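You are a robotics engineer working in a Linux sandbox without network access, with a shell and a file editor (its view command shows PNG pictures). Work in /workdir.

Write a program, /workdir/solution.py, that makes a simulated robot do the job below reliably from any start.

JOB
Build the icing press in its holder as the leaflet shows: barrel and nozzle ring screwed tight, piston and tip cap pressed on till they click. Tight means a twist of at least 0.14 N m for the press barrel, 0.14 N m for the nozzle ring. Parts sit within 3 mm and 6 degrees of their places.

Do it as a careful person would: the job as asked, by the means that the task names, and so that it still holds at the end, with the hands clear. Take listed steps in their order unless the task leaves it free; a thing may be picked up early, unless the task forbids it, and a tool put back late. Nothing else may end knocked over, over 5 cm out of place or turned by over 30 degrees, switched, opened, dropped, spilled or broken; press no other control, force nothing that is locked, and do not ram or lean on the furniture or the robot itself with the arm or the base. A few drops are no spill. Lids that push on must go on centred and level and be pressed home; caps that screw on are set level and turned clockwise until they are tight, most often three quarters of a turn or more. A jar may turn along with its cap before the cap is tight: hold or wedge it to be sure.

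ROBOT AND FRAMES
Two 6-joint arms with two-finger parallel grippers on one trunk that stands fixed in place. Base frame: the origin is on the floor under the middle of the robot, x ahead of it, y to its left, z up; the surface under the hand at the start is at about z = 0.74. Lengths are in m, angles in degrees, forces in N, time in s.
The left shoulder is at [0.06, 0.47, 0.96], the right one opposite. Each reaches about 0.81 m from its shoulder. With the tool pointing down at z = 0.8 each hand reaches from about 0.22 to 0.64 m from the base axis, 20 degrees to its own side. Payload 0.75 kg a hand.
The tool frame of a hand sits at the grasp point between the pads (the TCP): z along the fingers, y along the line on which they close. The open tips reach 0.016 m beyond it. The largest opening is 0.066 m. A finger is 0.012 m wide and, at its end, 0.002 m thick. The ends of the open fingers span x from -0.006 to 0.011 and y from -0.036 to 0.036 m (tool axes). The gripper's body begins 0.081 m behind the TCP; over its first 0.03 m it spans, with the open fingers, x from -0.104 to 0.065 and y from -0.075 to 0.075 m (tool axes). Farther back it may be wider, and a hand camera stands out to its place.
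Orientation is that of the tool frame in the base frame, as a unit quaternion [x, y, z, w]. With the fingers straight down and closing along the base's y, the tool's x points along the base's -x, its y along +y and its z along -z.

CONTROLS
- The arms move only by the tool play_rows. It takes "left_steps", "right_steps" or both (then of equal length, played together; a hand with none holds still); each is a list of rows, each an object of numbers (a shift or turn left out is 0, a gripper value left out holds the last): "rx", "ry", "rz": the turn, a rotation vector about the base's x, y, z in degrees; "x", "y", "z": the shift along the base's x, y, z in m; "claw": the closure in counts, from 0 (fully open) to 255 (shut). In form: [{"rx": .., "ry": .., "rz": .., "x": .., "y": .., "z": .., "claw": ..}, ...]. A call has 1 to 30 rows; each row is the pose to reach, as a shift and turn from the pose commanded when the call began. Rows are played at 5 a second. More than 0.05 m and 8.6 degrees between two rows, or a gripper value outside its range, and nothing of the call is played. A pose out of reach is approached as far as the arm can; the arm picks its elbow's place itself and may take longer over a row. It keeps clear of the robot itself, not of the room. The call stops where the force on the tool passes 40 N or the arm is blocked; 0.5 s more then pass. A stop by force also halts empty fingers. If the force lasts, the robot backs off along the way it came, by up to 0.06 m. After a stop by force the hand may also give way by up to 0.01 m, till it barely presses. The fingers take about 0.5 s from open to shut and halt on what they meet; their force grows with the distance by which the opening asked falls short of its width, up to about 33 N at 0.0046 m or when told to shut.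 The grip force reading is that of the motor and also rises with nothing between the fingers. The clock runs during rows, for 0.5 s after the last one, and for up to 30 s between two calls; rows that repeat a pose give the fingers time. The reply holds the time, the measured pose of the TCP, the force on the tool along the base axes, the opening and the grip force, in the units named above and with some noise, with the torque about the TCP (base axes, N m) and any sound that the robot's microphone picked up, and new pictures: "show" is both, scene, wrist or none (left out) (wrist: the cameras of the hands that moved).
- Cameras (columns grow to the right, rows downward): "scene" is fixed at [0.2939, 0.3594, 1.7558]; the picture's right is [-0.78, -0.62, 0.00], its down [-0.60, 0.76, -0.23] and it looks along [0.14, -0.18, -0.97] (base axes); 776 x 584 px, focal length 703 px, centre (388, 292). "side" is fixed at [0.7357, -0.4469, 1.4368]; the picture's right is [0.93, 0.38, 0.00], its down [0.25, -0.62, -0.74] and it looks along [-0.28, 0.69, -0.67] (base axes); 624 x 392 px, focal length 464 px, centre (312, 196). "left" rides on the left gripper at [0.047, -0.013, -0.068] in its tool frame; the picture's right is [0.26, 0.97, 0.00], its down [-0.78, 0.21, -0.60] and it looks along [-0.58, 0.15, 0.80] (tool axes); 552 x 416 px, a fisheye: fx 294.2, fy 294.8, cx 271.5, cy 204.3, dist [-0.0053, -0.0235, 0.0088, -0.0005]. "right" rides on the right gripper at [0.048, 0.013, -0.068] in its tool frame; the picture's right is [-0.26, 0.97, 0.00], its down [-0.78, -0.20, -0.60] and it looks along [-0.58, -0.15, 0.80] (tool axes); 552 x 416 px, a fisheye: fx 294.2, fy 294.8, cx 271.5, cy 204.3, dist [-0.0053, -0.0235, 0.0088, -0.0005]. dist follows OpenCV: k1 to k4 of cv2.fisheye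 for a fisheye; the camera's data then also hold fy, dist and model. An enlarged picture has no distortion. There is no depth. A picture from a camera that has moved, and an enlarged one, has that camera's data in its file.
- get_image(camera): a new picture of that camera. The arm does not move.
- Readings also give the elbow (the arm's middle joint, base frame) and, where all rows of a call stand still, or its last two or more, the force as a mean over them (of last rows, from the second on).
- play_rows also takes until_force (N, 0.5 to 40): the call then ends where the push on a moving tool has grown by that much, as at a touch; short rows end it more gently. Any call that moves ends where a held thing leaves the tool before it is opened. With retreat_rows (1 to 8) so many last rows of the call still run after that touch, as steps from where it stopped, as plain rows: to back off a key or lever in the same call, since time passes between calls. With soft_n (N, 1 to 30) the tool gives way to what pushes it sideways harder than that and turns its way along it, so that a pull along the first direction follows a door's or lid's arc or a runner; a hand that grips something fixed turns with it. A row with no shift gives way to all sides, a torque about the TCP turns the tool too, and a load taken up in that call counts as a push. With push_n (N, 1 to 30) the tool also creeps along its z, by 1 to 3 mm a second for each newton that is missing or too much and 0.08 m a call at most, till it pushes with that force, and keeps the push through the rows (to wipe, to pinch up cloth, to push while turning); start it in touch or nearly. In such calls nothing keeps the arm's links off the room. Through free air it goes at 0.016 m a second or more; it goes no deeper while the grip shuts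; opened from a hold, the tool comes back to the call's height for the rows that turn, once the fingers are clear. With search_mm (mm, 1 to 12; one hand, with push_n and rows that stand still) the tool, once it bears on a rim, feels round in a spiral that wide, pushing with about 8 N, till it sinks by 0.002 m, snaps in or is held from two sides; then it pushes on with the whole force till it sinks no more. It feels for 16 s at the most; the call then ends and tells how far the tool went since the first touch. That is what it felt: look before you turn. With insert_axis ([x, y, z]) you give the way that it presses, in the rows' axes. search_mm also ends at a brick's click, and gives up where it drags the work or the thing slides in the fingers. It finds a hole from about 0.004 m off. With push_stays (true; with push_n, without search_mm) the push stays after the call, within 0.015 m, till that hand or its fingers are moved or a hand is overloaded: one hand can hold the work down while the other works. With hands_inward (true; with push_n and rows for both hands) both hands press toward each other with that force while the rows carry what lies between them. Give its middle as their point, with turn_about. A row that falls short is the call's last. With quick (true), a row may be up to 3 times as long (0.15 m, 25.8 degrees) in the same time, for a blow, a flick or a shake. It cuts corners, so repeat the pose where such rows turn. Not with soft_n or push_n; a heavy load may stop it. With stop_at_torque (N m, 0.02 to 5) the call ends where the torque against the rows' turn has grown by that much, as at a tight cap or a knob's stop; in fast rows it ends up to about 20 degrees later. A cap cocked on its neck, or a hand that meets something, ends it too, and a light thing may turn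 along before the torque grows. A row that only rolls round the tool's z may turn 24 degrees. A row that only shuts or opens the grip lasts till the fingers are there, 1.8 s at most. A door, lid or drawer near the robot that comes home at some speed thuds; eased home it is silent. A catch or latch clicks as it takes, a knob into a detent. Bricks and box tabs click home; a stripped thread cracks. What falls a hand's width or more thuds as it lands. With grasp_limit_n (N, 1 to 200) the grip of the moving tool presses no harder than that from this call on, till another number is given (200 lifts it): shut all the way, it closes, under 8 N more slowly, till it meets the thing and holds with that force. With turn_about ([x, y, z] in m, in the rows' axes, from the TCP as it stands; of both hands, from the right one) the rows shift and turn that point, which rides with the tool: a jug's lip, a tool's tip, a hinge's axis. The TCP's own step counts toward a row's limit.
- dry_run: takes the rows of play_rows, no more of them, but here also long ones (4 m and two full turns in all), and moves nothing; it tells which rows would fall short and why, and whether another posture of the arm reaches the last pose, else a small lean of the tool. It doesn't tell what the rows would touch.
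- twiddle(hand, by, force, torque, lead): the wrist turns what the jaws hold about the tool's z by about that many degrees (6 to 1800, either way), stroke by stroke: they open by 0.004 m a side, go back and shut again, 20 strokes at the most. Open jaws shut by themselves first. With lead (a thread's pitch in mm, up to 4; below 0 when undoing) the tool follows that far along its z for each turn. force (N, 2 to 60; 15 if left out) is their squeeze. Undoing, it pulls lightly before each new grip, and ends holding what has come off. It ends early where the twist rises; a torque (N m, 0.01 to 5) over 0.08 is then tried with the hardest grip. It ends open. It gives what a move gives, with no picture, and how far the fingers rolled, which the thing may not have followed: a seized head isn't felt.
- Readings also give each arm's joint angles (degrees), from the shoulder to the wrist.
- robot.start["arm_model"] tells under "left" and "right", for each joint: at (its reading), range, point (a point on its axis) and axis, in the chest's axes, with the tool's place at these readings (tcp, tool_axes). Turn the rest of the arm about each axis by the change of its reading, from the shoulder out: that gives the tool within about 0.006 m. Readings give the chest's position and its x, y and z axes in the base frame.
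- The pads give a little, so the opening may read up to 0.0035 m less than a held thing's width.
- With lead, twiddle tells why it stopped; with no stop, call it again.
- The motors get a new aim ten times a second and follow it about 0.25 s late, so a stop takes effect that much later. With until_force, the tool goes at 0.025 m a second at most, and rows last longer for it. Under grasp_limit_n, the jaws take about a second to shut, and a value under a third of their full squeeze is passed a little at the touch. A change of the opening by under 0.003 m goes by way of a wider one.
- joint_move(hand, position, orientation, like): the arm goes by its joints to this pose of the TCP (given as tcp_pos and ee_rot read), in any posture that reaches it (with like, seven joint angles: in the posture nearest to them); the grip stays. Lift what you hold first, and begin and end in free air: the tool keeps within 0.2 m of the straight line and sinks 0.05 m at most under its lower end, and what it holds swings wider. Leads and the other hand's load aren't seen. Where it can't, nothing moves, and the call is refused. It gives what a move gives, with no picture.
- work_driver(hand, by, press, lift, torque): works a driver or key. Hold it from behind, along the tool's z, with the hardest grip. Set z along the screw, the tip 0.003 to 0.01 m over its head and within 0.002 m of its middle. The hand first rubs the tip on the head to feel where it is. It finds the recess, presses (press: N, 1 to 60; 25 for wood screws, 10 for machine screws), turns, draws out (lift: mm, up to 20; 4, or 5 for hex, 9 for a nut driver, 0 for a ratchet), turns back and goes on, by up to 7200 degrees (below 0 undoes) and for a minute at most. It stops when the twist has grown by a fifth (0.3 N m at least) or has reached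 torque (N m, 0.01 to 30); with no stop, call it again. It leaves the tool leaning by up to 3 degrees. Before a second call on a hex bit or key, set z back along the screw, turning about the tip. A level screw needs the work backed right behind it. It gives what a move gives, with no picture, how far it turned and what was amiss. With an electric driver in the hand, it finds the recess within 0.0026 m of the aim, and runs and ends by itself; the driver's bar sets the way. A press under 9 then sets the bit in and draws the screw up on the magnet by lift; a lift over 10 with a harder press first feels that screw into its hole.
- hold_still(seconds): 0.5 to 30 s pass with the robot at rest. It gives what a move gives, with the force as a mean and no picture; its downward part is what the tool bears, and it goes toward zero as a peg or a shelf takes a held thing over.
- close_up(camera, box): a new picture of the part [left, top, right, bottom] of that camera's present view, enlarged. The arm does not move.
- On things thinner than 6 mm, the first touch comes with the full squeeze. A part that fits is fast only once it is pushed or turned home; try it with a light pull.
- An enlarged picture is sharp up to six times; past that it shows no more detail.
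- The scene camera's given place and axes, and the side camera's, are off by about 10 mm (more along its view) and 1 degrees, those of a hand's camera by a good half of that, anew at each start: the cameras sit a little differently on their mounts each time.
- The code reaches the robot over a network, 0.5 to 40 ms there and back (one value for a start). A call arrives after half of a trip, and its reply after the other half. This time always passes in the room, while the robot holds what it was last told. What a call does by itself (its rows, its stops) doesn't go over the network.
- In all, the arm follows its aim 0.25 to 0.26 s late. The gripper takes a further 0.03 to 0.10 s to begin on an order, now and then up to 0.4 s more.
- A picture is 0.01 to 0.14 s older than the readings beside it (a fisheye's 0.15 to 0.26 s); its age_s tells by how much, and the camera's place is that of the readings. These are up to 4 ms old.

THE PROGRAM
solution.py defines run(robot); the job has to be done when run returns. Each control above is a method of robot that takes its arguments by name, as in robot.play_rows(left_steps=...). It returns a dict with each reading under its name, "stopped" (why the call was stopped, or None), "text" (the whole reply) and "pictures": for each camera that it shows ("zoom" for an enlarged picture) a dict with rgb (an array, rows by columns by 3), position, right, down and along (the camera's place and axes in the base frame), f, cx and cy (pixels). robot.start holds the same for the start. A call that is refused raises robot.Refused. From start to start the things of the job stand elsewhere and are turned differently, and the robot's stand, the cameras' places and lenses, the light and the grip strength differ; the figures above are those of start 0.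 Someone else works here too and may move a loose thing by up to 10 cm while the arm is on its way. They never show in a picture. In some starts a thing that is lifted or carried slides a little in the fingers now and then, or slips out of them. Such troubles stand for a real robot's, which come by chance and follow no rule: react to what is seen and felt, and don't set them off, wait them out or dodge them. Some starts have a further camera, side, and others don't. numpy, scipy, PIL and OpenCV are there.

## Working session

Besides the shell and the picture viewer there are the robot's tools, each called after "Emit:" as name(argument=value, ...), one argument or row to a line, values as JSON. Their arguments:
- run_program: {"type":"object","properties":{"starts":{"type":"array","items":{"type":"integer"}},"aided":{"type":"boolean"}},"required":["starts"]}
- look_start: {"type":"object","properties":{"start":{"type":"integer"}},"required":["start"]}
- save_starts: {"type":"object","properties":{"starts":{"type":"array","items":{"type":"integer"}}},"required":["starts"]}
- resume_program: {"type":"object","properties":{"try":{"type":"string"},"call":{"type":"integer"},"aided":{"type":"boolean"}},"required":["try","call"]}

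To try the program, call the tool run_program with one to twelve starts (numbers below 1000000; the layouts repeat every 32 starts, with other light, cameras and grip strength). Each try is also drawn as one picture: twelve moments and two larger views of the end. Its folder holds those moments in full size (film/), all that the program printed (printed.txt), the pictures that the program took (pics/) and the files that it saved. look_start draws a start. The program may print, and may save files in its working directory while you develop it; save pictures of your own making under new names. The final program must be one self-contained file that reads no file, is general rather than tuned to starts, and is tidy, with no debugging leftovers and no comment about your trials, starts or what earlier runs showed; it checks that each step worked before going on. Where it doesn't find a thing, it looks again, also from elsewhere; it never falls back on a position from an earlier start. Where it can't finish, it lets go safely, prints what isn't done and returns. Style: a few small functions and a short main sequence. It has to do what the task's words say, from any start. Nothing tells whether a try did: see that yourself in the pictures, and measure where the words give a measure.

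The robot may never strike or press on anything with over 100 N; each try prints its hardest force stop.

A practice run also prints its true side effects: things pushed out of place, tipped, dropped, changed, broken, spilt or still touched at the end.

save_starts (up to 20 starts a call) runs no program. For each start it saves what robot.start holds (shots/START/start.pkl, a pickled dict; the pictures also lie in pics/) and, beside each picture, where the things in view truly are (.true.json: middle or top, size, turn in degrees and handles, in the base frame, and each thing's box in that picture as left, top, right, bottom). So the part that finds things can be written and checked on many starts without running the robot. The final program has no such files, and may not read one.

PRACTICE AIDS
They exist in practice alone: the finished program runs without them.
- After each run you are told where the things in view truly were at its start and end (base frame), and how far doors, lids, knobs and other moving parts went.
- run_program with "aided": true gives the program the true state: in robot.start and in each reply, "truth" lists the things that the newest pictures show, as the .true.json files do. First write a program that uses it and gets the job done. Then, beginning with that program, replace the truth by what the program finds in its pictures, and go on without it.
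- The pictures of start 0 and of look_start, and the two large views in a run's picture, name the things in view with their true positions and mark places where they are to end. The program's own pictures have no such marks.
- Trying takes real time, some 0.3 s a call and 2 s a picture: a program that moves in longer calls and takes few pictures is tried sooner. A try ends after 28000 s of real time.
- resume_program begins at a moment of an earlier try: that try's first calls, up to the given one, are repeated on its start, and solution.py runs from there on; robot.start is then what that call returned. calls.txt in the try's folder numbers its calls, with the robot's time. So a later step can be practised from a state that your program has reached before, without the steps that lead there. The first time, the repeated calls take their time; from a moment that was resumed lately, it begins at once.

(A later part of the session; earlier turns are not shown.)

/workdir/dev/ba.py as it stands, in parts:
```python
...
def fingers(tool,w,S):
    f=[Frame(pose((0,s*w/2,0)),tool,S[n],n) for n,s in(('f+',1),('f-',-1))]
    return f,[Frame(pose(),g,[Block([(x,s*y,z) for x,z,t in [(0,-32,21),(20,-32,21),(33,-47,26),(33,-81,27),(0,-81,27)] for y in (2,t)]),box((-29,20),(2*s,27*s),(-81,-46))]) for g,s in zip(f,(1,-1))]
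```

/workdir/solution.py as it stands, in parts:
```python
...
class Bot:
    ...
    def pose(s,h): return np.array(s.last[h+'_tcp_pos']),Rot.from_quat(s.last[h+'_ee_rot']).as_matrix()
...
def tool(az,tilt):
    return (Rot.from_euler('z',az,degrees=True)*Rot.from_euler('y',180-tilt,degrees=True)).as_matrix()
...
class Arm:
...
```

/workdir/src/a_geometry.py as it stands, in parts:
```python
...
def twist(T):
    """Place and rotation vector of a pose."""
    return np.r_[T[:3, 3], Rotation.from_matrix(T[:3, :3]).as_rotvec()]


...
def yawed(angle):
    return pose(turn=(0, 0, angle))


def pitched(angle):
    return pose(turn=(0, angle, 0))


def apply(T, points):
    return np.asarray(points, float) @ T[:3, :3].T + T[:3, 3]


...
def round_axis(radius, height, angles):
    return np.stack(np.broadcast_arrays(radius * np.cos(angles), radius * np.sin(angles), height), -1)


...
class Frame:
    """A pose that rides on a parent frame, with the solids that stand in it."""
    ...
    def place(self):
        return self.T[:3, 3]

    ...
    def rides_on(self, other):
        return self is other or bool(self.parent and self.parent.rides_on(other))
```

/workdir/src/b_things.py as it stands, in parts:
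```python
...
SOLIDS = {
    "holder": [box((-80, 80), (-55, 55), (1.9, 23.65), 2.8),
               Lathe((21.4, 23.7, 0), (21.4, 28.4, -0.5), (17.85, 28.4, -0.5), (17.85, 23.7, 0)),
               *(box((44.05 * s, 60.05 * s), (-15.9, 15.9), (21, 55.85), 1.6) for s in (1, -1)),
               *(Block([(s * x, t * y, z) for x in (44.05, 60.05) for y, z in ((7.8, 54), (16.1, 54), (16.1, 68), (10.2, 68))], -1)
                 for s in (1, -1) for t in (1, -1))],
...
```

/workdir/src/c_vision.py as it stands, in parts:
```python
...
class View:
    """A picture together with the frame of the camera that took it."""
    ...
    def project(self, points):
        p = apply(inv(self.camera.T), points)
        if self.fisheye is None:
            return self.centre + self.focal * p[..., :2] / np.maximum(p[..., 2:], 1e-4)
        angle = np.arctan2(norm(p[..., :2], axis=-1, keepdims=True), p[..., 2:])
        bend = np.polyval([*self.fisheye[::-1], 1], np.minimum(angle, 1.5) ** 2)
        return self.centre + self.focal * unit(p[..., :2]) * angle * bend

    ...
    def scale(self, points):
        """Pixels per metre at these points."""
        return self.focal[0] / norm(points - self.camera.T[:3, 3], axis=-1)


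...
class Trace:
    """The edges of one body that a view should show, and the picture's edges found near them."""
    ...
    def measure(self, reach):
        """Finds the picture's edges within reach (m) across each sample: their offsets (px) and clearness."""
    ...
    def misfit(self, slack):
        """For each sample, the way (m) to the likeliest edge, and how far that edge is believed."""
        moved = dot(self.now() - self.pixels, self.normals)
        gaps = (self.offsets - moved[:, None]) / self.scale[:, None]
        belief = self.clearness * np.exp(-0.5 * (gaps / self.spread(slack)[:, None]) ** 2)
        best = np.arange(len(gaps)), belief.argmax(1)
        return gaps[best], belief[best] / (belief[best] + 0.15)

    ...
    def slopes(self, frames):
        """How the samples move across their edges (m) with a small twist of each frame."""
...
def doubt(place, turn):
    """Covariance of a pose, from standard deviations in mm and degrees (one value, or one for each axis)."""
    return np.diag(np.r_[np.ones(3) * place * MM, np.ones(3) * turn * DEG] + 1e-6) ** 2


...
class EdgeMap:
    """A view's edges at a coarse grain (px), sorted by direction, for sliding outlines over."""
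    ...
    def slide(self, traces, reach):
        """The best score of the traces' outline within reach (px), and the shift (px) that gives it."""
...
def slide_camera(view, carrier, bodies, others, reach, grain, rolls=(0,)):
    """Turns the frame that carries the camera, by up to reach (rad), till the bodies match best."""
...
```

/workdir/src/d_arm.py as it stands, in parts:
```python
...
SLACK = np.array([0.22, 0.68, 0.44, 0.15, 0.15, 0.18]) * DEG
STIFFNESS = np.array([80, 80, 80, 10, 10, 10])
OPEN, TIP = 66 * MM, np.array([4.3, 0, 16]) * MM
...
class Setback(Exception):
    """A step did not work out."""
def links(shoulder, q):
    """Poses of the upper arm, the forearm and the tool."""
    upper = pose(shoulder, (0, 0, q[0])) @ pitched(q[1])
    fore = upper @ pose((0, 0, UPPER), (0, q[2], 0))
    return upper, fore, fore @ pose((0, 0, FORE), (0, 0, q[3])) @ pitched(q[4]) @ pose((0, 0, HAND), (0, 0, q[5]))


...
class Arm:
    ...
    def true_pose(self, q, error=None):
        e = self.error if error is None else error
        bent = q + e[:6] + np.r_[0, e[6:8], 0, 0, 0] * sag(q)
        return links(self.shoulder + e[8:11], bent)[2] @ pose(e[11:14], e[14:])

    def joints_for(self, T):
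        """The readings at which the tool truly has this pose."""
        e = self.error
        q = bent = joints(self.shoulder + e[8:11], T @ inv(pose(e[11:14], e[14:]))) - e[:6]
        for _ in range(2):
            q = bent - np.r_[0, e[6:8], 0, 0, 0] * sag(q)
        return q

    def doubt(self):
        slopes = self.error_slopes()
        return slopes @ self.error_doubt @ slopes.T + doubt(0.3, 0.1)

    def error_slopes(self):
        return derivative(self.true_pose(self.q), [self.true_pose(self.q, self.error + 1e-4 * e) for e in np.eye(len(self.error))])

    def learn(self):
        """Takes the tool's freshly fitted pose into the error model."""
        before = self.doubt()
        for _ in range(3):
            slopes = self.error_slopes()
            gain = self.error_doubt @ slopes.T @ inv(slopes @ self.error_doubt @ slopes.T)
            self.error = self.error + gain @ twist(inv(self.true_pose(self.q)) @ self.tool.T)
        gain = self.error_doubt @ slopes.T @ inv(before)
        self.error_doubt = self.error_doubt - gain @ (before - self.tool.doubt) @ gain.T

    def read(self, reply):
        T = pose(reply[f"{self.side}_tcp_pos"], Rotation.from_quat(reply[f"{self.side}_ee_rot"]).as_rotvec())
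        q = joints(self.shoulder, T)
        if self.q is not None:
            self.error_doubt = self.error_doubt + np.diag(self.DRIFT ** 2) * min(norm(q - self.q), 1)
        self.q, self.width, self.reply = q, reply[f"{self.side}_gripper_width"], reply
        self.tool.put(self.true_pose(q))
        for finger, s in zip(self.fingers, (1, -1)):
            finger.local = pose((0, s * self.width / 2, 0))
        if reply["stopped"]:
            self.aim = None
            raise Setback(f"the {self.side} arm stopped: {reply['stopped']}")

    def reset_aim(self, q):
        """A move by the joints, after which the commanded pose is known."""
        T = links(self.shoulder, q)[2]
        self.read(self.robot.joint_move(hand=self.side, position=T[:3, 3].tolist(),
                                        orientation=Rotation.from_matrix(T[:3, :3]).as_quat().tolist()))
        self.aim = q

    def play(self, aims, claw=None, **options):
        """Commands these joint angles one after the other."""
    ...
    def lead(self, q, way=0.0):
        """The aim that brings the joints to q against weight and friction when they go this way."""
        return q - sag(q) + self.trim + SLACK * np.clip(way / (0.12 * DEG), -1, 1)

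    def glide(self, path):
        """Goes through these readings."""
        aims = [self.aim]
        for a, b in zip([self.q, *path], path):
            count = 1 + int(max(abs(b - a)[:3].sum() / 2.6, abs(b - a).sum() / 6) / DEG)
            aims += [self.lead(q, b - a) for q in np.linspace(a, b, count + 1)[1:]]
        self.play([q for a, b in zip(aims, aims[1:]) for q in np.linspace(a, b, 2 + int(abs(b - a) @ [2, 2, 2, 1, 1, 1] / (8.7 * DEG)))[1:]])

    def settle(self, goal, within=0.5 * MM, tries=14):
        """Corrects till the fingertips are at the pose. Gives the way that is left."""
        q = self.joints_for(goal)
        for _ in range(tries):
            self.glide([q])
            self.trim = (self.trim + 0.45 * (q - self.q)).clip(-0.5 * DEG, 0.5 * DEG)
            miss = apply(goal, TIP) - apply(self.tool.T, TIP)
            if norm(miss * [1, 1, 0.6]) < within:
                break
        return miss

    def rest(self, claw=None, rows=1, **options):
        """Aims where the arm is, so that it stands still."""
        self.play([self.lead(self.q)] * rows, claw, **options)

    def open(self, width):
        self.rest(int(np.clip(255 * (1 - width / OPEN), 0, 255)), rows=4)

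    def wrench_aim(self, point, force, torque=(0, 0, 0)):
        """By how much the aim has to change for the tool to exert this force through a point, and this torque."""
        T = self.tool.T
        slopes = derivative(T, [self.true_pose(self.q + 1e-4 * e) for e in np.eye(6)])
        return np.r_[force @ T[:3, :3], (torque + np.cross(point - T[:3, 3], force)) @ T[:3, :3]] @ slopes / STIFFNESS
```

```bash
cd /workdir && cat >> src/b_things.py <<'E'
HEIGHT = {name: max(solid.corner[:, 2].max() for solid in solids) for name, solids in SOLIDS.items()}

# In the leaflet's order: width and height at which the fingertips take it, what it sits on, how high, and how it is made fast.
Part = namedtuple("Part", "name width grip base seat fastening")
PARTS = {name: Part(name, width * MM, grip * MM, base, seat * MM, fastening) for name, width, grip, base, seat, fastening in (
    ("plunger", 8, 72, "holder", 24, None),
    ("head", 41, 12, "holder", 56, None),
    ("piston", 27, 10, "plunger", 88, "press"),
    ("seal", 40.6, 2, "piston", 8, None),
    ("barrel", 48, 72, "head", 10, "screw"),
    ("nozzle", 28.6, 5.5, "barrel", 102, None),
    ("ring", 44.2, 4, "barrel", 90, "screw"),
    ("cap", 26, 4, "nozzle", 25, "press"))}
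E
cat > src/e_bench.py <<'E'


# ---------------------------------------------------------------- what is where

class Bench:
    """The robot and what it knows about the things on the table."""

    def __init__(self, robot):
        self.robot = robot
        self.arms = [Arm(robot, side) for side in ("left", "right")]
        self.things = {name: Frame(pose(), None, solids, name) for name, solids in SOLIDS.items()}
        self.holder, self.clutter = self.things["holder"], np.zeros((0, 3))

    def picture(self, name, camera):
        return View(self.robot.get_image(camera=name)["pictures"][name], camera)

    def close_up(self, name, view, points, margin):
        """An enlarged view of these points and a margin (m) round them."""
        pixels = view.project(points)
        half = np.ptp(pixels, axis=0) / 2 + margin * view.scale(points).max()
        half = view.size * np.clip((half / view.size).max(), 1 / 12, 0.49)
        middle = ((pixels.min(0) + pixels.max(0)) / 2).clip(half, view.size - half)
        frame = np.r_[middle - half, middle + half].astype(int).tolist()
        return View(self.robot.close_up(camera=name, box=frame)["pictures"]["zoom"], view.camera)

    def leeway(self, thing):
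        """How far a thing may be from where it is believed to be."""
        if thing is self.holder:
            return doubt((0.5, 0.5, 0.05), (0, 0, 0.4))
        if thing.rides_on(self.holder):
            return doubt((0.7, 0.7, 0.7), (0.7, 0.7, 1))
        return doubt(2.5, 5) if thing.parent else doubt((3, 3, 0.05), (0, 0, 3))

    def look(self, arm, *targets, doubts=None):
        """Fits the hand and all things to what the hand's camera shows, with a closer look at each target."""
        arm.rest()
        things = list(self.things.values())
        doubts = {arm.tool: arm.doubt()} | {thing: self.leeway(thing) for thing in things} | (doubts or {})
        believed = {frame: frame.local for frame in doubts}
        wide = self.picture(arm.side, arm.camera)
        spread = np.sqrt(np.diag(doubts[arm.tool])) @ [1.5, 1.5, 1.5, 0.3, 0.3, 0.3]
        if spread > 0.8 * DEG:
            standing = [thing for thing in things if not thing.rides_on(arm.tool)]
            slide_camera(wide, arm.tool, standing, arm.hand, 2.5 * spread, 3 * MM, spread * np.linspace(-1.5, 1.5, 7))
            fit([wide], standing, {arm.tool: doubts[arm.tool]}, arm.hand, (12, 6), believed)
        fit([wide], things, doubts, arm.hand, (6, 3), believed)
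        views = [wide] + [self.close_up(arm.side, wide, corners(target), 4 * MM) for target in targets]
        fit(views, things, doubts, arm.hand, (2, 1.2), believed)
        if sum(thing.seen > 0.5 for thing in things if not thing.parent):
            arm.learn()
        else:
            for frame in doubts:
                frame.local = believed[frame]
        return views


def corners(thing):
    return apply(thing.T, np.vstack([solid.corner for solid in thing.solids]))


def find_mount(bench, arm):
    """Finds how the camera sits on the hand from where it sees the fingers."""
    view, given = bench.picture(arm.side, arm.camera), arm.camera.local
    edges = EdgeMap(view, 4)

    def match(shift):
        arm.camera.local = given @ pose(np.array(shift) * MM)
        return edges.slide([Trace(view, finger, arm.hand) for finger in arm.fingers], 7)[0]

    match(max((s for s in itertools.product(range(-12, 13, 4), repeat=3) if np.abs(s).sum() <= 24), key=match))
    fit([view], arm.fingers, {arm.camera: doubt((4, 4, 8), 0.4)}, arm.hand, (8, 6, 4, 3, 2, 1.5, 1), {arm.camera: given})


def facing(arm, bearing, distance, height, turn=0.0, tilt=0.0):
    """A pose of the tool, told as seen from the shoulder."""
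    return (pose((*arm.shoulder[:2], height), (0, 0, bearing)) @ pose((distance, 0, 0), (0, 0, turn)) @ pitched(np.pi - tilt))


def parked(arm):
    return facing(arm, np.sign(arm.shoulder[1]) * 15 * DEG, 0.22, 1.02)


def calibrate(bench, arm):
    """Looks over the table from a few places, to learn the arm's errors before it goes near anything."""
    way = np.mean([thing.place for thing in bench.things.values()] + [bench.holder.place] * 5, 0) - arm.shoulder
    bearing, distance = np.arctan2(way[1], way[0]), norm(way[:2])
    for swing, short, height, turn, tilt in ((0, 0.22, 1.02, 0, 0), (-14, 0.16, 0.98, 40, 0), (14, 0.2, 0.96, -45, 15)):
        goal = facing(arm, bearing + swing * DEG, np.clip(distance - short, 0.25, 0.5), height, turn * DEG, tilt * DEG)
        arm.glide([arm.joints_for(goal)])
        bench.look(arm, bench.holder)
E
cat > src/g_plan.py <<'E'


# ---------------------------------------------------------------- choosing grasps and ways

TILTS = np.array([0, 12, 24, 34, 44, -12, -24, -34]) * DEG
TURNS = np.arange(24) * 15 * DEG
PALM = np.array([[-30, -77, -111, 45, 77, -81], [35, -33, -111, 74, 33, -64], [-106, -50, -160, 0, 50, -95],
                 [-48, -48, -245, 48, 48, -111]]) * MM
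FINGER = np.array([[-8, 0, -5, 14, 10, 16], [-17, 0, -28, 19, 20, -5], [-29, 0, -81, 33, 29, -28]]) * MM
FOREARM = np.array([[-50, -50, -50, 50, 50, 330]]) * MM
SPARE = 16 * MM


def grasp(part, tilt, turn):
    """The tool's pose in the frame of the part that it holds."""
    nip = TIP + [3.6 * MM * np.clip(tilt / (25 * DEG), -1, 1), 0, 0]
    return pose((0, 0, part.grip + 1.5 * MM * abs(np.sin(tilt))), (0, 0, turn)) @ pitched(np.pi - tilt) @ pose(-nip)


def obstacles(bench, but):
    points = np.vstack([bench.clutter] + [outside(thing) for thing in bench.things.values() if thing not in but])
    return points[np.unique(np.rint(points / (8 * MM)), axis=0, return_index=True)[1]]


def outside(thing):
    """Points all over a thing."""
    points = np.vstack([solid.corner[::2] for solid in thing.solids])
    return apply(thing.T, np.vstack([points * [1, 1, share] for share in (1, 0.75, 0.5)]))


def gap(boxes, points):
    """The least distance between boxes (rows of two opposite corners) and points."""
    beyond = np.maximum(boxes[:, None, :3] - points, points - boxes[:, None, 3:])
    return (norm(beyond.clip(0), axis=-1) + beyond.max(-1).clip(None, 0)).min(initial=1)


def room(arm, q, width, points, load=()):
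    """How far the arm, and the points of a load in its hand, stay from the points and from the table."""
    T, fore = arm.true_pose(q), links(arm.shoulder + arm.error[8:11], q + arm.error[:6])[1]
    near = apply(inv(T), points[norm(points - apply(T, (0, 0, -0.1)), axis=1) < 0.25])
    gaps = [gap(PALM, near), gap(FINGER, np.c_[near[:, 0], abs(near[:, 1]) - width / 2, near[:, 2]]) + 5 * MM,
            gap(FOREARM, apply(inv(fore), points[points[:, 2] > TABLE + 0.06])),
            np.minimum(PALM[:, :3] * T[2, :3], PALM[:, 3:] * T[2, :3]).sum(1).min() + T[2, 3] - TABLE + 5 * MM]
    if len(load):
        gaps.append(gap(np.r_[load.min(0), load.max(0)][None], near))
    return min(gaps)


def strain(arm, T, width, points, rise):
    """What speaks against working with the tool at this pose and up to rise above it; over 100 rules it out."""
    low, high = arm.joints_for(T), arm.joints_for(up(rise) @ T)
    margin = min((np.minimum(low, high) - LOWEST).min(), (HIGHEST - np.maximum(low, high)).min()) / DEG
    if margin < 0 or abs(high - low).max() > 60 * DEG:
        return 1000.0
    free = room(arm, low, width, points) / MM
    return (8 * np.exp(-margin / 5) + 8 * np.exp((20 * DEG - min(low[2], high[2], low[4])) / (12 * DEG))
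            + 150 * np.exp(-max(free, -5) / 5) + abs(low[3]) + 0.5 * abs(low[5]))


def strains(arm, part, where, points, rise):
    """Strain for each tilt and turn of the grasp on a part that stands at this pose."""
    width = min(part.width + SPARE, OPEN)
    return np.array([[strain(arm, where @ grasp(part, tilt, turn), width, points, rise) + 3 * abs(tilt) for turn in TURNS]
                     for tilt in TILTS])


def best_grasp(part, taking, leaving):
    """Strain, tilt and turn of the best grasp, from the strains at both ends of a carry."""
    leaving = np.minimum(leaving, np.roll(leaving, len(TURNS) // 2, 1)) if part.name == "head" else leaving.min(1, keepdims=True)
    i, j = np.unravel_index((taking + leaving).argmin(), taking.shape)
    return (taking + leaving)[i, j], TILTS[i], TURNS[j]


def free_spots(points, radius):
    """A few places between the arms where there is room to put something down."""
    grid = np.array([(x, y, TABLE) for x in np.arange(0.25, 0.53, 0.02) for y in np.arange(-0.2, 0.21, 0.02)])
    free = norm(grid[:, None, :2] - points[:, :2], axis=-1).min(1) - radius
    worth, spots = 2 * np.minimum(free, 0.06) - np.hypot(grid[:, 0] - 0.06, abs(grid[:, 1]) + 0.47), []
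    for i in np.argsort(-worth):
        if free[i] > 0.015 and len(spots) < 6 and all(norm(grid[i] - spot) > 0.07 for spot in spots):
            spots.append(grid[i])
    return spots


def plan_carry(bench, thing, seat, rise):
    """Arm, grasp and goal of the next carry: the seat if one arm can do it all, else a spot for taking it anew."""
    part, points = PARTS[thing.name], obstacles(bench, [thing])
    taking = {arm: strains(arm, part, thing.T, points, 0.06) for arm in bench.arms}
    leaving = {arm: strains(arm, part, seat, points, rise) for arm in bench.arms}
    plans = [(*best_grasp(part, taking[arm], leaving[arm]), arm, None) for arm in bench.arms]
    first, second = (min(bench.arms, key=lambda arm: table[arm].min()) for table in (taking, leaving))
    if min(plan[0] for plan in plans) > 30:
        radius = norm((corners(thing) - thing.place)[:, :2], axis=1).max()
        for spot in free_spots(points, radius):
            there = {arm: strains(arm, part, pose(spot), points, 0.06) for arm in {first, second}}
            for k in range(len(TURNS) // 2 if thing.name == "head" else 1):
                cost, tilt, turn = best_grasp(part, taking[first], np.roll(there[first], -k, 1))
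                cost += 15 + best_grasp(part, np.roll(there[second], -k, 1), leaving[second])[0]
                plans.append((cost, tilt, turn, first, pose(spot, (0, 0, TURNS[k]))))
    cost, tilt, turn, arm, spot = min(plans, key=lambda plan: plan[0])
    if cost > 200:
        raise Setback(f"no arm can bring the {thing.name} to its place")
    return arm, grasp(part, tilt, turn), spot


def best_heading(bench, arm, thing, goal, rise):
    """The turn about the upright at which the held thing is best brought to the goal."""
    points, held = obstacles(bench, [thing]), inv(thing.local)
    return min((0, np.pi) if thing.name == "head" else TURNS,
               key=lambda turn: strain(arm, goal @ yawed(turn) @ held, min(arm.width + SPARE, OPEN), points, rise))


def travel(bench, arm, goal):
    """Takes the tool up, across and down to a pose, high enough to clear everything."""
    held = [thing for thing in bench.things.values() if thing.parent is arm.tool]
    points, load = obstacles(bench, held), apply(inv(arm.tool.T), corners(held[0])) if held else ()

    def above(T, height):
        return arm.joints_for(up(height - T[2, 3]) @ T).clip(LOWEST, HIGHEST)

    def merit(height):
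        way = np.linspace(above(arm.tool.T, height), above(goal, height), 20)
        return min(0.035, *(room(arm, q, arm.width, points, load) for q in way)) - 0.02 * height

    lowest = max(arm.tool.place[2], goal[2, 3])
    height = max(np.arange(lowest, max(1.12, lowest + 0.01), 0.03), key=merit)
    arm.glide([above(arm.tool.T, z) for z in np.linspace(arm.tool.place[2], height, 4)[1:]]
              + [above(goal, z) for z in np.linspace(height, goal[2, 3], 4)])
E
cat > src/h_steps.py <<'E'


# ---------------------------------------------------------------- handling

def slide_to(arm, goal, step=8 * MM, within=1.2 * MM):
    """Takes the tool straight up or down to the pose, in short corrected steps."""
    height = arm.tool.place[2] - goal[2, 3]
    for rest in np.linspace(height, 0, 2 + int(abs(height) / step))[1:]:
        arm.settle(up(rest) @ goal, within, 4)


def take(bench, arm, thing, hold):
    """Picks a thing up from the table."""
    part = PARTS[thing.name]
    over = HEIGHT[thing.name] - part.grip
    arm.open(part.width + SPARE)
    travel(bench, arm, up(over + 50 * MM) @ thing.T @ hold)
    bench.look(arm, thing)
    arm.settle(up(over + 15 * MM) @ thing.T @ hold, 2 * MM)
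    bench.look(arm, thing)
    slide_to(arm, up(2 * MM) @ thing.T @ hold)
    arm.settle(thing.T @ hold, 0.7 * MM)
    arm.rest(255, rows=3, grasp_limit_n=20)
    thing.put(thing.T, arm.tool)
    slide_to(arm, up(30 * MM) @ arm.tool.T, 16 * MM, 3 * MM)
    bench.look(arm, thing)


def lower(arm, goal):
    """Lets the held thing down toward the tool's goal till it rests. Gives how far above the goal that is."""
    height = arm.tool.place[2] - goal[2, 3]
    while height > -12 * MM:
        height -= 2.5 * MM
        if arm.settle(up(height) @ goal, 1.0 * MM, 3)[2] < -4 * MM:
            break
    arm.trim *= 0
    return arm.tool.place[2] - goal[2, 3]


def bring(bench, arm, thing, goal, entry, *targets):
    """Carries the held thing over the goal (a frame), lines it up just above where it enters, and lets it down."""
    heading = yawed(best_heading(bench, arm, thing, goal.T, entry + 25 * MM))

    def tool_goal():
        return upright(goal.T) @ heading @ inv(thing.local)

    travel(bench, arm, up(entry + 25 * MM) @ tool_goal())
    bench.look(arm, thing, *targets)
    arm.settle(up(entry + 8 * MM) @ tool_goal(), 1.5 * MM)
    bench.look(arm, thing, *targets)
    arm.settle(up(entry + 2 * MM) @ tool_goal())
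    return lower(arm, tool_goal())


def upright(T):
    return pose(T[:3, 3], (0, 0, np.arctan2(T[1, 0], T[0, 0])))


def let_go(bench, arm, thing, base):
    thing.put(thing.T, base)
    arm.open(PARTS[thing.name].width + SPARE)
    slide_to(arm, up(HEIGHT[thing.name] - PARTS[thing.name].grip + 15 * MM) @ arm.tool.T, within=2 * MM)
    bench.look(arm, thing, doubts={thing: doubt((2, 2, 3), 3)})


def park(bench, arm):
    if norm(arm.tool.place - parked(arm)[:3, 3]) > 0.06:
        travel(bench, arm, parked(arm))


def fetch(bench, part):
    """Brings a part onto its seat, by way of the table if need be, and keeps hold of it."""
    thing, base = bench.things[part.name], bench.things[part.base]
    seat = Frame(up(part.seat), base)
    built = [other for other in bench.things.values() if other.parent and other.rides_on(bench.holder)]
    entry = max([5 * MM] + [other.place[2] + HEIGHT[other.name] - seat.place[2] for other in built])
    while True:
        arm, hold, spot = plan_carry(bench, thing, upright(seat.T), entry + 25 * MM)
        for other in bench.arms:
            if other is not arm:
                park(bench, other)
        take(bench, arm, thing, hold)
        if spot is None:
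            return arm, bring(bench, arm, thing, seat, entry, base)
        bring(bench, arm, thing, Frame(spot), 0)
        let_go(bench, arm, thing, None)
E
cat > dev/hooks.py <<'E'

# ---- development hooks
import time as _t, pickle as _pk, os as _os
_LOG=open('log.txt','w',buffering=1); _T0=_t.time(); _S=dict(n=0,calls=0,truth={},t=0)
np.set_printoptions(formatter={'float':lambda x:f'{x:.1f}'},linewidth=250)
NAMES={'press holder':'holder','plunger':'plunger','winged press head':'head','piston':'piston','piston seal':'seal','press barrel':'barrel','star nozzle':'nozzle','nozzle ring':'ring','tip cap':'cap'}
def log(*a): print(f"[{_S['calls']} {_S['t']:.0f}s r{_t.time()-_T0:.0f}]",*a,file=_LOG)
def mmdeg(T): return twist(T)/np.r_[[MM]*3,[DEG]*3]
def lean(T): return np.r_[T[:3,3]/MM,T[:2,2]/DEG]
def draw(view,bodies,others=(),size=460):
    tr=[Trace(view,b,[*bodies,*others]) for b in bodies]; tr=[t.measure(1.2*MM) for t in tr if len(t.points)>3]
    k=size/view.size.max()
    im=cv2.warpAffine(view.rgb,np.array([[k,0,0],[0,k,0]]),(size,size),flags=cv2.INTER_CUBIC)
    for t in tr:
        g,b=t.misfit(.2*MM)
        for u,ok in zip(t.pixels,b>.5): cv2.circle(im,tuple(np.rint(u*k*16).astype(int).tolist()),14,(0,255,0) if ok else (255,0,255),-1,cv2.LINE_AA,4)
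    return im
class Spy:
    def __init__(s,r): s._r=r; s.start=r.start; s.Refused=r.Refused; s.note(r.start)
    def note(s,o):
        for t in o.get('truth') or []: _S['truth'][NAMES.get(t['name'],t['name'])]=t
        _S['t']=o.get('time_s',_S['t'])
        x={k:v for k,v in o.items() if not k.startswith(('left','right','chest')) and k not in('text','time_s','truth','pictures','arm_model') and v}
        if x: log('REPLY',x)
    def __getattr__(s,n):
        def f(**k):
            o=getattr(s._r,n)(**k); _S['calls']+=1; s.note(o); return o
        return f
def _wrap(owner,name,after):
    g=owner if isinstance(owner,dict) else None
    if g is not None and name not in g: return
    f=g[name] if g is not None else getattr(owner,name)
    def w(*a,**k):
        r=f(*a,**k); after(r,*a,**k); return r
    if g is not None: g[name]=w
    else: setattr(owner,name,w)
def _tr(th):
    t=_S['truth'].get(th.name);h=_S['truth'].get('holder')
    return f" TRUE {(np.array(t['centre'][:2])-h['centre'][:2])/MM} z{(t['foot_top_z'][0]-TABLE)/MM:.0f} tilt{t['tilt']}" if t and h else ''
def _look(views,b,arm,*targets,**k):
    _S['n']+=1; o=pose(-b.holder.place)
    log(f"look{_S['n']}",arm.side[0],f'w{arm.width/MM:.1f}',' | '.join(f"{t.name} {t.seen:.2f}/{t.in_sight} {lean(o@t.T)}"+(f" inhand {lean(t.local)}" if t.parent is arm.tool else '')+_tr(t) for t in targets),' '.join(f'{t.name[:3]}{t.seen:.1f}' for t in b.things.values() if t.in_sight>25 and t.seen<.5))
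    if views:
        _os.makedirs('dbg',exist_ok=True)
        cv2.imwrite(f"dbg/{_S['n']}.jpg",np.hstack([draw(v,[*b.things.values(),*arm.fingers],arm.hand) for v in views])[...,::-1])
_wrap(Bench,'look',_look)
G=globals()
_wrap(G,'calibrate',lambda r,b,a:log('calib',a.side,a.error[:6]/DEG,a.error[6:8],a.error[8:14]/MM,a.error[14:]/DEG))
_wrap(G,'find_mount',lambda r,b,a:log('mount',a.side,mmdeg(a.camera.local),[round(f.seen,2) for f in a.fingers]))
_wrap(G,'plan_carry',lambda r,b,t,*a:log('PLAN',t.name,r[0].side,f'tilt {np.degrees(np.arcsin(-r[1][2,0])):.0f}',r[0].joints_for(t.T@r[1])/DEG,None if r[2] is None else mmdeg(r[2])))
_wrap(G,'lower',lambda r,a,*x,**k:log(f'lowered {r/MM:.1f}',a.reply[a.side+'_ft_force']))
def seed(bench):
    for c in('side','scene'): bench.robot.get_image(camera=c)
    th=_S['truth']
    for n,f in bench.things.items():
        t=th[n];f.put(pose([*t['centre'][:2],t['foot_top_z'][0]],(0,0,t['yaw']*DEG)))
    for n,f in bench.things.items():
        if f.place[2]>TABLE+.01: f.put(f.T,bench.things[PARTS[n].base])
    P=[np.array([(.19,y,.8) for y in np.arange(-.6,.6,.02)])]
    for n in('cake tin','biscuit tin'):
        if n in th: P.append(round_axis(.11,0,np.arange(30)*.21)+[*th[n]['centre'][:2],.85])
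    if 'press leaflet' in th:
        t=th['press leaflet'];P.append(apply(pose(t['centre'],(0,0,(t['yaw']+90)*DEG)),[(s*.09,y,s*.13) for s in np.linspace(-1,1,14) for y in np.linspace(-.22,.22,20)]))
    bench.clutter=np.vstack(P)
E
cat > dev/x1.py <<'E'
def run(robot):
    bench=Bench(Spy(robot))
    for arm in bench.arms: arm.reset_aim(arm.joints_for(parked(arm)))
    seed(bench)
    for arm in bench.arms[::-1]:
        arm.rest();find_mount(bench,arm);calibrate(bench,arm)
        if arm.side=='right': park(bench,arm)
    for n in ('plunger','head','piston'):
        p=PARTS[n];arm,h=fetch(bench,p)
        if p.fastening: break
        let_go(bench,arm,bench.things[n],bench.things[p.base])
    th=bench.things[n];z0=th.place.copy()
    for F in (2,4,6,8,10,12,15,18,21,24,27,20,10,0):
        arm.glide([arm.q+arm.wrench_aim(th.place,np.array([0,0,-F]))])
        log('press',F,(th.place-z0)/MM,arm.reply['left_ft_force'],arm.reply['left_ft_torque'],(arm.aim-arm.q)/DEG)
    let_go(bench,arm,th,bench.things[p.base])
E
cat > mk <<'E'
#!/bin/bash
# mk [extra files]: concatenates src + dev hooks + extras into solution.py
cd /workdir; cat src/*.py dev/hooks.py "$@" > solution.py; python -m py_compile solution.py
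E
chmod +x mk; ./mk dev/x1.py
```

```text
(no output)
```

Emit:
run_program(
  starts=[0],
  aided=true,
)

```text
start 0: the program crashed; ended at 292 s after 257 calls; force stops 1, the hardest at 40 N; side effects: press piston is still touched; picture: runs/011_start0/film.png
truly, at the start (base frame, m): press holder middle [0.291, 0.214, 0.774], turned 74.0 degrees; plunger middle [0.439, 0.113, 0.789], turned 136.0 degrees; winged press head middle [0.571, 0.264, 0.75], turned 176.0 degrees; piston seal middle [0.448, 0.231, 0.744], turned -143.0 degrees; star nozzle middle [0.615, 0.056, 0.76], turned 154.0 degrees; piston middle [0.451, 0.306, 0.75], turned -63.0 degrees; press barrel middle [0.605, 0.133, 0.793], turned -177.0 degrees; nozzle ring middle [0.431, 0.415, 0.749], turned -131.0 degrees; tip cap middle [0.438, -0.139, 0.75], turned 109.0 degrees; cake tin middle [0.57, -0.31, 0.777], turned -90.0 degrees
truly, at the end (base frame, m): press holder middle [0.292, 0.214, 0.774], turned 74.0 degrees; plunger middle [0.292, 0.213, 0.813], turned 135.0 degrees; winged press head middle [0.292, 0.213, 0.806], turned 74.0 degrees; piston seal middle [0.448, 0.231, 0.744], turned -143.0 degrees; star nozzle middle [0.615, 0.056, 0.76], turned 154.0 degrees; piston middle [0.292, 0.213, 0.863], turned -92.0 degrees; press barrel middle [0.605, 0.133, 0.793], turned -177.0 degrees; nozzle ring middle [0.431, 0.415, 0.749], turned -131.0 degrees; tip cap middle [0.438, -0.139, 0.75], turned 109.0 degrees; cake tin middle [0.57, -0.31, 0.777], turned -90.0 degrees
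solution.py:626: RuntimeWarning: invalid value encountered in sqrt
  spread = np.sqrt(np.diag(doubts[arm.tool])) @ [1.5, 1.5, 1.5, 0.3, 0.3, 0.3]
Traceback (most recent call last):
  File "solution.py", line 967, in run
    arm.glide([arm.q+arm.wrench_aim(th.place,np.array([0,0,-F]))])
    ~~~~~~~~~^^^^^^^^^^^^^^^^^^^^^^^^^^^^^^^^^^^^^^^^^^^^^^^^^^^^^
  File "solution.py", line 561, in glide
    self.play([q for a, b in zip(aims, aims[1:]) for q in np.linspace(a, b, 2 + int(abs(b - a) @ [2, 2, 2, 1, 1, 1] / (8.7 * DEG)))[1:]])
    ~~~~~~~~~^^^^^^^^^^^^^^^^^^^^^^^^^^^^^^^^^^^^^^^^^^^^^^^^^^^^^^^^^^^^^^^^^^^^^^^^^^^^^^^^^^^^^^^^^^^^^^^^^^^^^^^^^^^^^^^^^^^^^^^^^^^^
  File "solution.py", line 549, in play
    self.read(self.robot.play_rows(**{f"{self.side}_steps": rows}, **options))
    ~~~~~~~~~^^^^^^^^^^^^^^^^^^^^^^^^^^^^^^^^^^^^^^^^^^^^^^^^^^^^^^^^^^^^^^^^^
  File "solution.py", line 531, in read
    raise Setback(f"the {self.side} arm stopped: {reply['stopped']}")
<run_path>.Setback: the left arm stopped: stopped in row 1 (left hand): the force on the tool passed its limit at 40 N (the readings are from after the stop); the commanded pose is now the measured one
```

```bash
cd /workdir && cat $(ls -d runs/* | tail -1)/log.txt
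```

```text
[6 4s r7] mount right [47.4 22.4 -66.7 -25.7 -33.2 100.5] [np.float64(0.72), np.float64(0.76)]
[12 23s r22] look1 r w66.0 holder 0.86/68 [0.0 0.0 0.0 0.0 0.0] TRUE [0.0 0.0] z0 tilt0 noz0.5
[16 28s r28] look2 r w66.0 holder 0.79/258 [0.0 0.0 0.0 0.0 0.0] TRUE [0.0 0.0] z0 tilt0 
[21 37s r38] look3 r w66.0 holder 0.72/198 [0.0 0.0 0.0 0.0 0.0] TRUE [0.0 0.0] z0 tilt0 noz0.5
[21 37s r38] calib right [0.3 1.0 -0.5 -2.3 0.4 2.2] [-0.1 -0.0] [-3.5 2.8 2.5 0.4 -0.1 -0.1] [0.1 -0.3 0.1]
[26 58s r61] mount left [51.5 -15.8 -66.5 -31.2 -23.7 72.4] [np.float64(0.76), np.float64(0.76)]
[30 64s r72] look4 l w66.0 holder 0.68/584 [0.0 0.0 0.0 -0.0 0.0] TRUE [0.0 0.0] z0 tilt0 noz0.3
[34 70s r81] look5 l w66.0 holder 0.77/630 [0.0 0.0 0.0 -0.0 0.0] TRUE [0.0 0.0] z0 tilt0 bar0.5 noz0.4
[39 79s r93] look6 l w66.0 holder 0.69/558 [0.0 0.0 0.0 -0.0 0.0] TRUE [0.0 0.0] z0 tilt0 bar0.5 noz0.3
[39 79s r93] calib left [0.3 -0.6 -0.8 4.2 1.7 1.3] [0.0 -0.0] [-1.6 -8.9 -7.4 0.2 0.2 0.3] [0.1 0.1 0.0]
[39 79s r94] PLAN plunger left tilt 0 [-42.9 52.7 60.6 -4.1 66.2 -0.1] None
[46 99s r114] look7 l w24.1 plunger 0.74/338 [147.6 -101.5 -0.0 0.0 0.0] TRUE [148.0 -101.0] z0 tilt0 noz0.4
[50 102s r119] look8 l w24.1 plunger 0.77/332 [147.3 -101.7 -0.0 -0.0 0.0] TRUE [148.0 -101.0] z0 tilt0 noz0.3
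[64 112s r132] look9 l w6.7 plunger 0.84/286 [137.4 -102.8 27.5 0.7 -0.2] inhand [3.0 -0.5 87.7 0.3 0.5] TRUE [145.0 -100.0] z29 tilt1 pis0.5
[70 124s r152] look10 l w6.7 plunger 0.85/429 [5.0 -0.8 55.8 0.6 -0.1] inhand [3.0 -0.2 87.9 0.2 0.4] TRUE [5.0 -1.0] z57 tilt0 | holder 0.80/753 [0.0 0.0 0.0 -0.0 0.0] TRUE [0.0 0.0] z0 tilt0 rin0.4
[75 127s r160] look11 l w6.7 plunger 0.81/429 [0.6 -0.8 36.7 -0.0 -0.1] inhand [3.0 -0.2 87.9 0.1 0.4] TRUE [0.0 -1.0] z38 tilt1 | holder 0.79/727 [0.0 0.0 0.0 -0.0 0.0] TRUE [0.0 0.0] z0 tilt0 rin0.4
[100 145s r183] lowered -10.9 [0.6, -0.2, 14.9]
[110 152s r190] look12 l w23.7 plunger 0.67/290 [1.5 -1.5 20.0 -1.7 1.3] TRUE [1.0 -1.0] z24 tilt0 noz0.3 rin0.3
[110 152s r191] PLAN head left tilt 0 [-20.0 64.2 50.5 -4.1 64.6 -33.5] None
[117 169s r206] look13 l w56.7 head 0.87/362 [277.8 51.5 -0.0 -0.0 -0.0] TRUE [280.0 50.0] z0 tilt0 rin0.1
[121 171s r210] look14 l w56.7 head 0.90/354 [278.1 51.5 -0.0 -0.0 -0.0] TRUE [280.0 50.0] z0 tilt0 
[135 180s r220] look15 l w39.0 head 0.92/294 [276.8 52.8 29.5 0.2 -0.4] inhand [4.8 0.1 27.9 0.0 -0.4] TRUE [279.0 52.0] z29 tilt0 
[142 197s r245] look16 l w38.9 head 0.81/440 [-0.1 0.7 144.1 0.3 -0.0] inhand [4.8 0.1 28.1 0.1 -0.3] TRUE [0.0 1.0] z144 tilt0 | holder 0.82/327 [0.0 0.0 0.0 -0.0 0.0] TRUE [0.0 0.0] z0 tilt0 noz0.5
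[147 200s r254] look17 l w38.9 head 0.79/440 [1.1 0.5 126.9 -0.1 0.0] inhand [4.8 0.1 28.1 0.1 -0.3] TRUE [2.0 0.0] z126 tilt0 | holder 0.84/335 [0.0 0.0 0.0 -0.0 0.0] TRUE [0.0 0.0] z0 tilt0 plu0.5 noz0.5
[195 236s r315] lowered -2.4 [-6.1, 4.6, 27.8]
[202 240s r322] look18 l w56.9 head 0.75/318 [-0.2 -0.9 55.9 -0.1 -0.0] TRUE [0.0 -1.0] z56 tilt0 
[202 240s r323] PLAN piston left tilt 0 [-21.1 44.5 90.3 -4.4 44.6 -4.1] None
[208 252s r337] look19 l w42.9 piston 0.63/332 [158.9 92.2 -0.0 -0.0 -0.0] TRUE [159.0 92.0] z0 tilt0 rin0.3
[212 254s r342] look20 l w42.9 piston 0.67/320 [158.5 92.0 -0.0 -0.0 -0.0] TRUE [159.0 92.0] z0 tilt0 rin0.3
[229 266s r358] look21 l w26.8 piston 0.81/260 [158.0 92.8 30.3 -0.0 -0.1] inhand [4.6 0.0 25.1 -0.4 0.0] TRUE [159.0 93.0] z30 tilt0 rin0.3
[235 276s r373] look22 l w26.8 piston 0.87/323 [0.6 -0.4 143.2 0.4 -0.2] inhand [4.6 0.0 25.1 -0.3 0.1] TRUE [0.0 0.0] z143 tilt0 | plunger 0.70/45 [0.9 -1.4 20.0 -0.5 0.9] TRUE [0.0 -1.0] z24 tilt0 noz0.5 rin0.4
[240 278s r379] look23 l w26.8 piston 0.85/352 [0.7 -0.3 126.8 -0.0 -0.0] inhand [4.6 0.0 25.1 -0.3 0.2] TRUE [0.0 0.0] z126 tilt1 | plunger 0.00/0 [0.9 -1.4 20.0 -0.5 0.9] TRUE [0.0 -1.0] z24 tilt0 noz0.4 rin0.3
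[244 282s r384] REPLY {'heard': 'snap'}
[250 286s r392] lowered 5.1 [-2.2, 1.7, 25.0]
[251 287s r394] press 2 [-0.5 0.6 0.2] [-1.4, 1.5, 14.2] [0.02, -0.07, -0.01] [-0.0 0.5 0.3 0.1 -0.1 -0.2]
[252 288s r395] press 4 [-0.6 0.6 0.1] [0.3, 0.1, 17.9] [0.04, -0.05, -0.04] [0.0 0.9 0.7 0.0 0.0 0.0]
[253 289s r397] press 6 [-0.8 0.8 0.0] [0.0, -0.3, 22.9] [0.12, -0.03, -0.04] [0.0 1.3 1.1 -0.1 -0.1 -0.0]
[254 290s r399] press 8 [-0.9 1.1 -0.1] [1.5, -0.5, 30.2] [0.28, 0.07, -0.01] [0.0 1.9 1.4 -0.1 -0.0 0.1]
[255 290s r401] press 10 [-1.3 1.1 -0.4] [0.0, 0.6, 34.4] [0.19, 0.0, 0.04] [0.0 2.4 1.7 -0.0 0.0 0.0]
[256 291s r403] press 12 [-1.5 1.3 -0.6] [-0.1, 1.0, 39.6] [0.24, 0.09, -0.06] [0.0 2.9 2.0 -0.1 0.0 -0.0]
[257 292s r405] REPLY {'stopped': 'stopped in row 1 (left hand): the force on the tool passed its limit at 40 N (the readings are from after the stop); the commanded pose is now the measured one', 'stops so far': '1, the hardest at 40 N', 'stopped in row 1 (left hand)': 'the force on the tool passed its limit at 40 N (the readings are from after the stop); the commanded pose is now the measured one'}
```

```bash
cd /workdir && python - <<'E'
s=open('src/d_arm.py').read()
s=s.replace("slopes @ self.error_doubt @ slopes.T + doubt(0.3, 0.1)","slopes @ self.error_doubt @ slopes.T")
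a=s.index("        before = self.doubt()\n");b=s.index("    def read(")
s=s[:a]+'''        for _ in range(3):
            gain = self.error_doubt @ self.error_slopes().T @ inv(self.doubt())
            self.error = self.error + gain @ twist(inv(self.true_pose(self.q)) @ self.tool.T)
        self.error_doubt = self.error_doubt - gain @ (self.doubt() - self.tool.doubt - doubt(0.3, 0.1)) @ gain.T

'''+s[b:]
s=s.replace("[80, 80, 80, 10, 10, 10]","[200, 200, 240, 30, 30, 10]")
s=s.replace("            self.aim = None\n            raise","            self.aim = q\n            raise")
a=s.index("    def settle(");b=s.index("    def rest(")
s=s[:a]+'''    def settle(self, goal, within=0.5 * MM, tries=14, firm=8.0):
        """Corrects till the fingertips are at the pose. Tells whether they meet something that bears firm newtons."""
        q = self.joints_for(goal)
        for _ in range(tries):
            self.glide([q])
            if self.force[2] > firm:
                self.trim *= 0
                return True
            self.trim = (self.trim + 0.45 * (q - self.q)).clip(-0.5 * DEG, 0.5 * DEG)
            if norm((apply(goal, TIP) - apply(self.tool.T, TIP)) * [1, 1, 0.6]) < within:
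                break
        return False

'''+s[b:]
s=s.replace('''        self.tool.put(self.true_pose(q))
''','''        self.force, self.torque = np.array(reply[f"{self.side}_ft_force"]), np.array(reply[f"{self.side}_ft_torque"])
        self.tool.put(self.true_pose(q))
''')
open('src/d_arm.py','w').write(s)
s=open('src/h_steps.py').read()
s=s.replace('''        if arm.settle(up(height) @ goal, 1.0 * MM, 3)[2] < -4 * MM:
            break
    arm.trim *= 0
''','''        if arm.settle(up(height) @ goal, 1.0 * MM, 3, 6.0):
            break
''')
open('src/h_steps.py','w').write(s)
E
cat >> dev/hooks.py <<'E'
def _frames(b): return {**b.things,**{a.side:a.tool for a in b.arms},**{a.side+'cam':a.camera for a in b.arms}}
def checkpoint(b,tag):
    fr=_frames(b);nm={id(f):n for n,f in fr.items()}
    st=dict(fr={n:(f.local,nm.get(id(f.parent))) for n,f in fr.items()},clutter=b.clutter,truth=_S['truth'],calls=_S['calls'],
            arms=[{k:v for k,v in vars(a).items() if isinstance(v,(np.ndarray,float))} for a in b.arms])
    _pk.dump(st,open(f"ck{_S['calls']}.pkl",'wb'));log('CHECKPOINT',tag)
def restore(robot,path):
    st=_pk.load(open(path,'rb'));sp=Spy(robot);real=sp.start;sp.start=_pk.load(open('/workdir/shots/0/start.pkl','rb'));b=Bench(sp);fr=_frames(b)
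    for n,(T,p) in st['fr'].items(): fr[n].local,fr[n].parent=T,fr.get(p)
    b.clutter=st['clutter'];_S['truth']=st['truth'];_S['calls']=st['calls'];r=sp.hold_still(seconds=.5)
    for a,v in zip(b.arms,st['arms']): vars(a).update(v);a.read(r)
    return b
_wrap(G,'fetch',lambda r,b,p:checkpoint(b,p.name))
E
sed -i "s/\[round(f.seen,2) for f in a.fingers\]/[float(round(f.seen,2)) for f in a.fingers]/" dev/hooks.py
cat > dev/x1.py <<'E'
def run(robot):
    bench=Bench(Spy(robot))
    for arm in bench.arms: arm.reset_aim(arm.joints_for(parked(arm)))
    seed(bench)
    for arm in bench.arms[::-1]:
        arm.rest();find_mount(bench,arm);calibrate(bench,arm)
        if arm.side=='right': park(bench,arm)
    for n in ('plunger','head','piston','seal','barrel'):
        p=PARTS[n];arm,h=fetch(bench,p)
        th=bench.things[n];z0=th.place.copy()
        if p.fastening=='screw': break
        if p.fastening=='press':
          for F in (3,6,9,12,15,18,21,24,27):
            arm.play([arm.lead(arm.q)+arm.wrench_aim(th.place,np.array([0,0,-F]))])
            log('press',F,(th.place-z0)/MM,arm.force,list(arm.torque),(arm.aim-arm.q)/DEG)
            if arm.reply.get('heard'): break
        let_go(bench,arm,th,bench.things[p.base])
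    bench.look(arm,th)
E
./mk dev/x1.py
```

```text
(no output)
```

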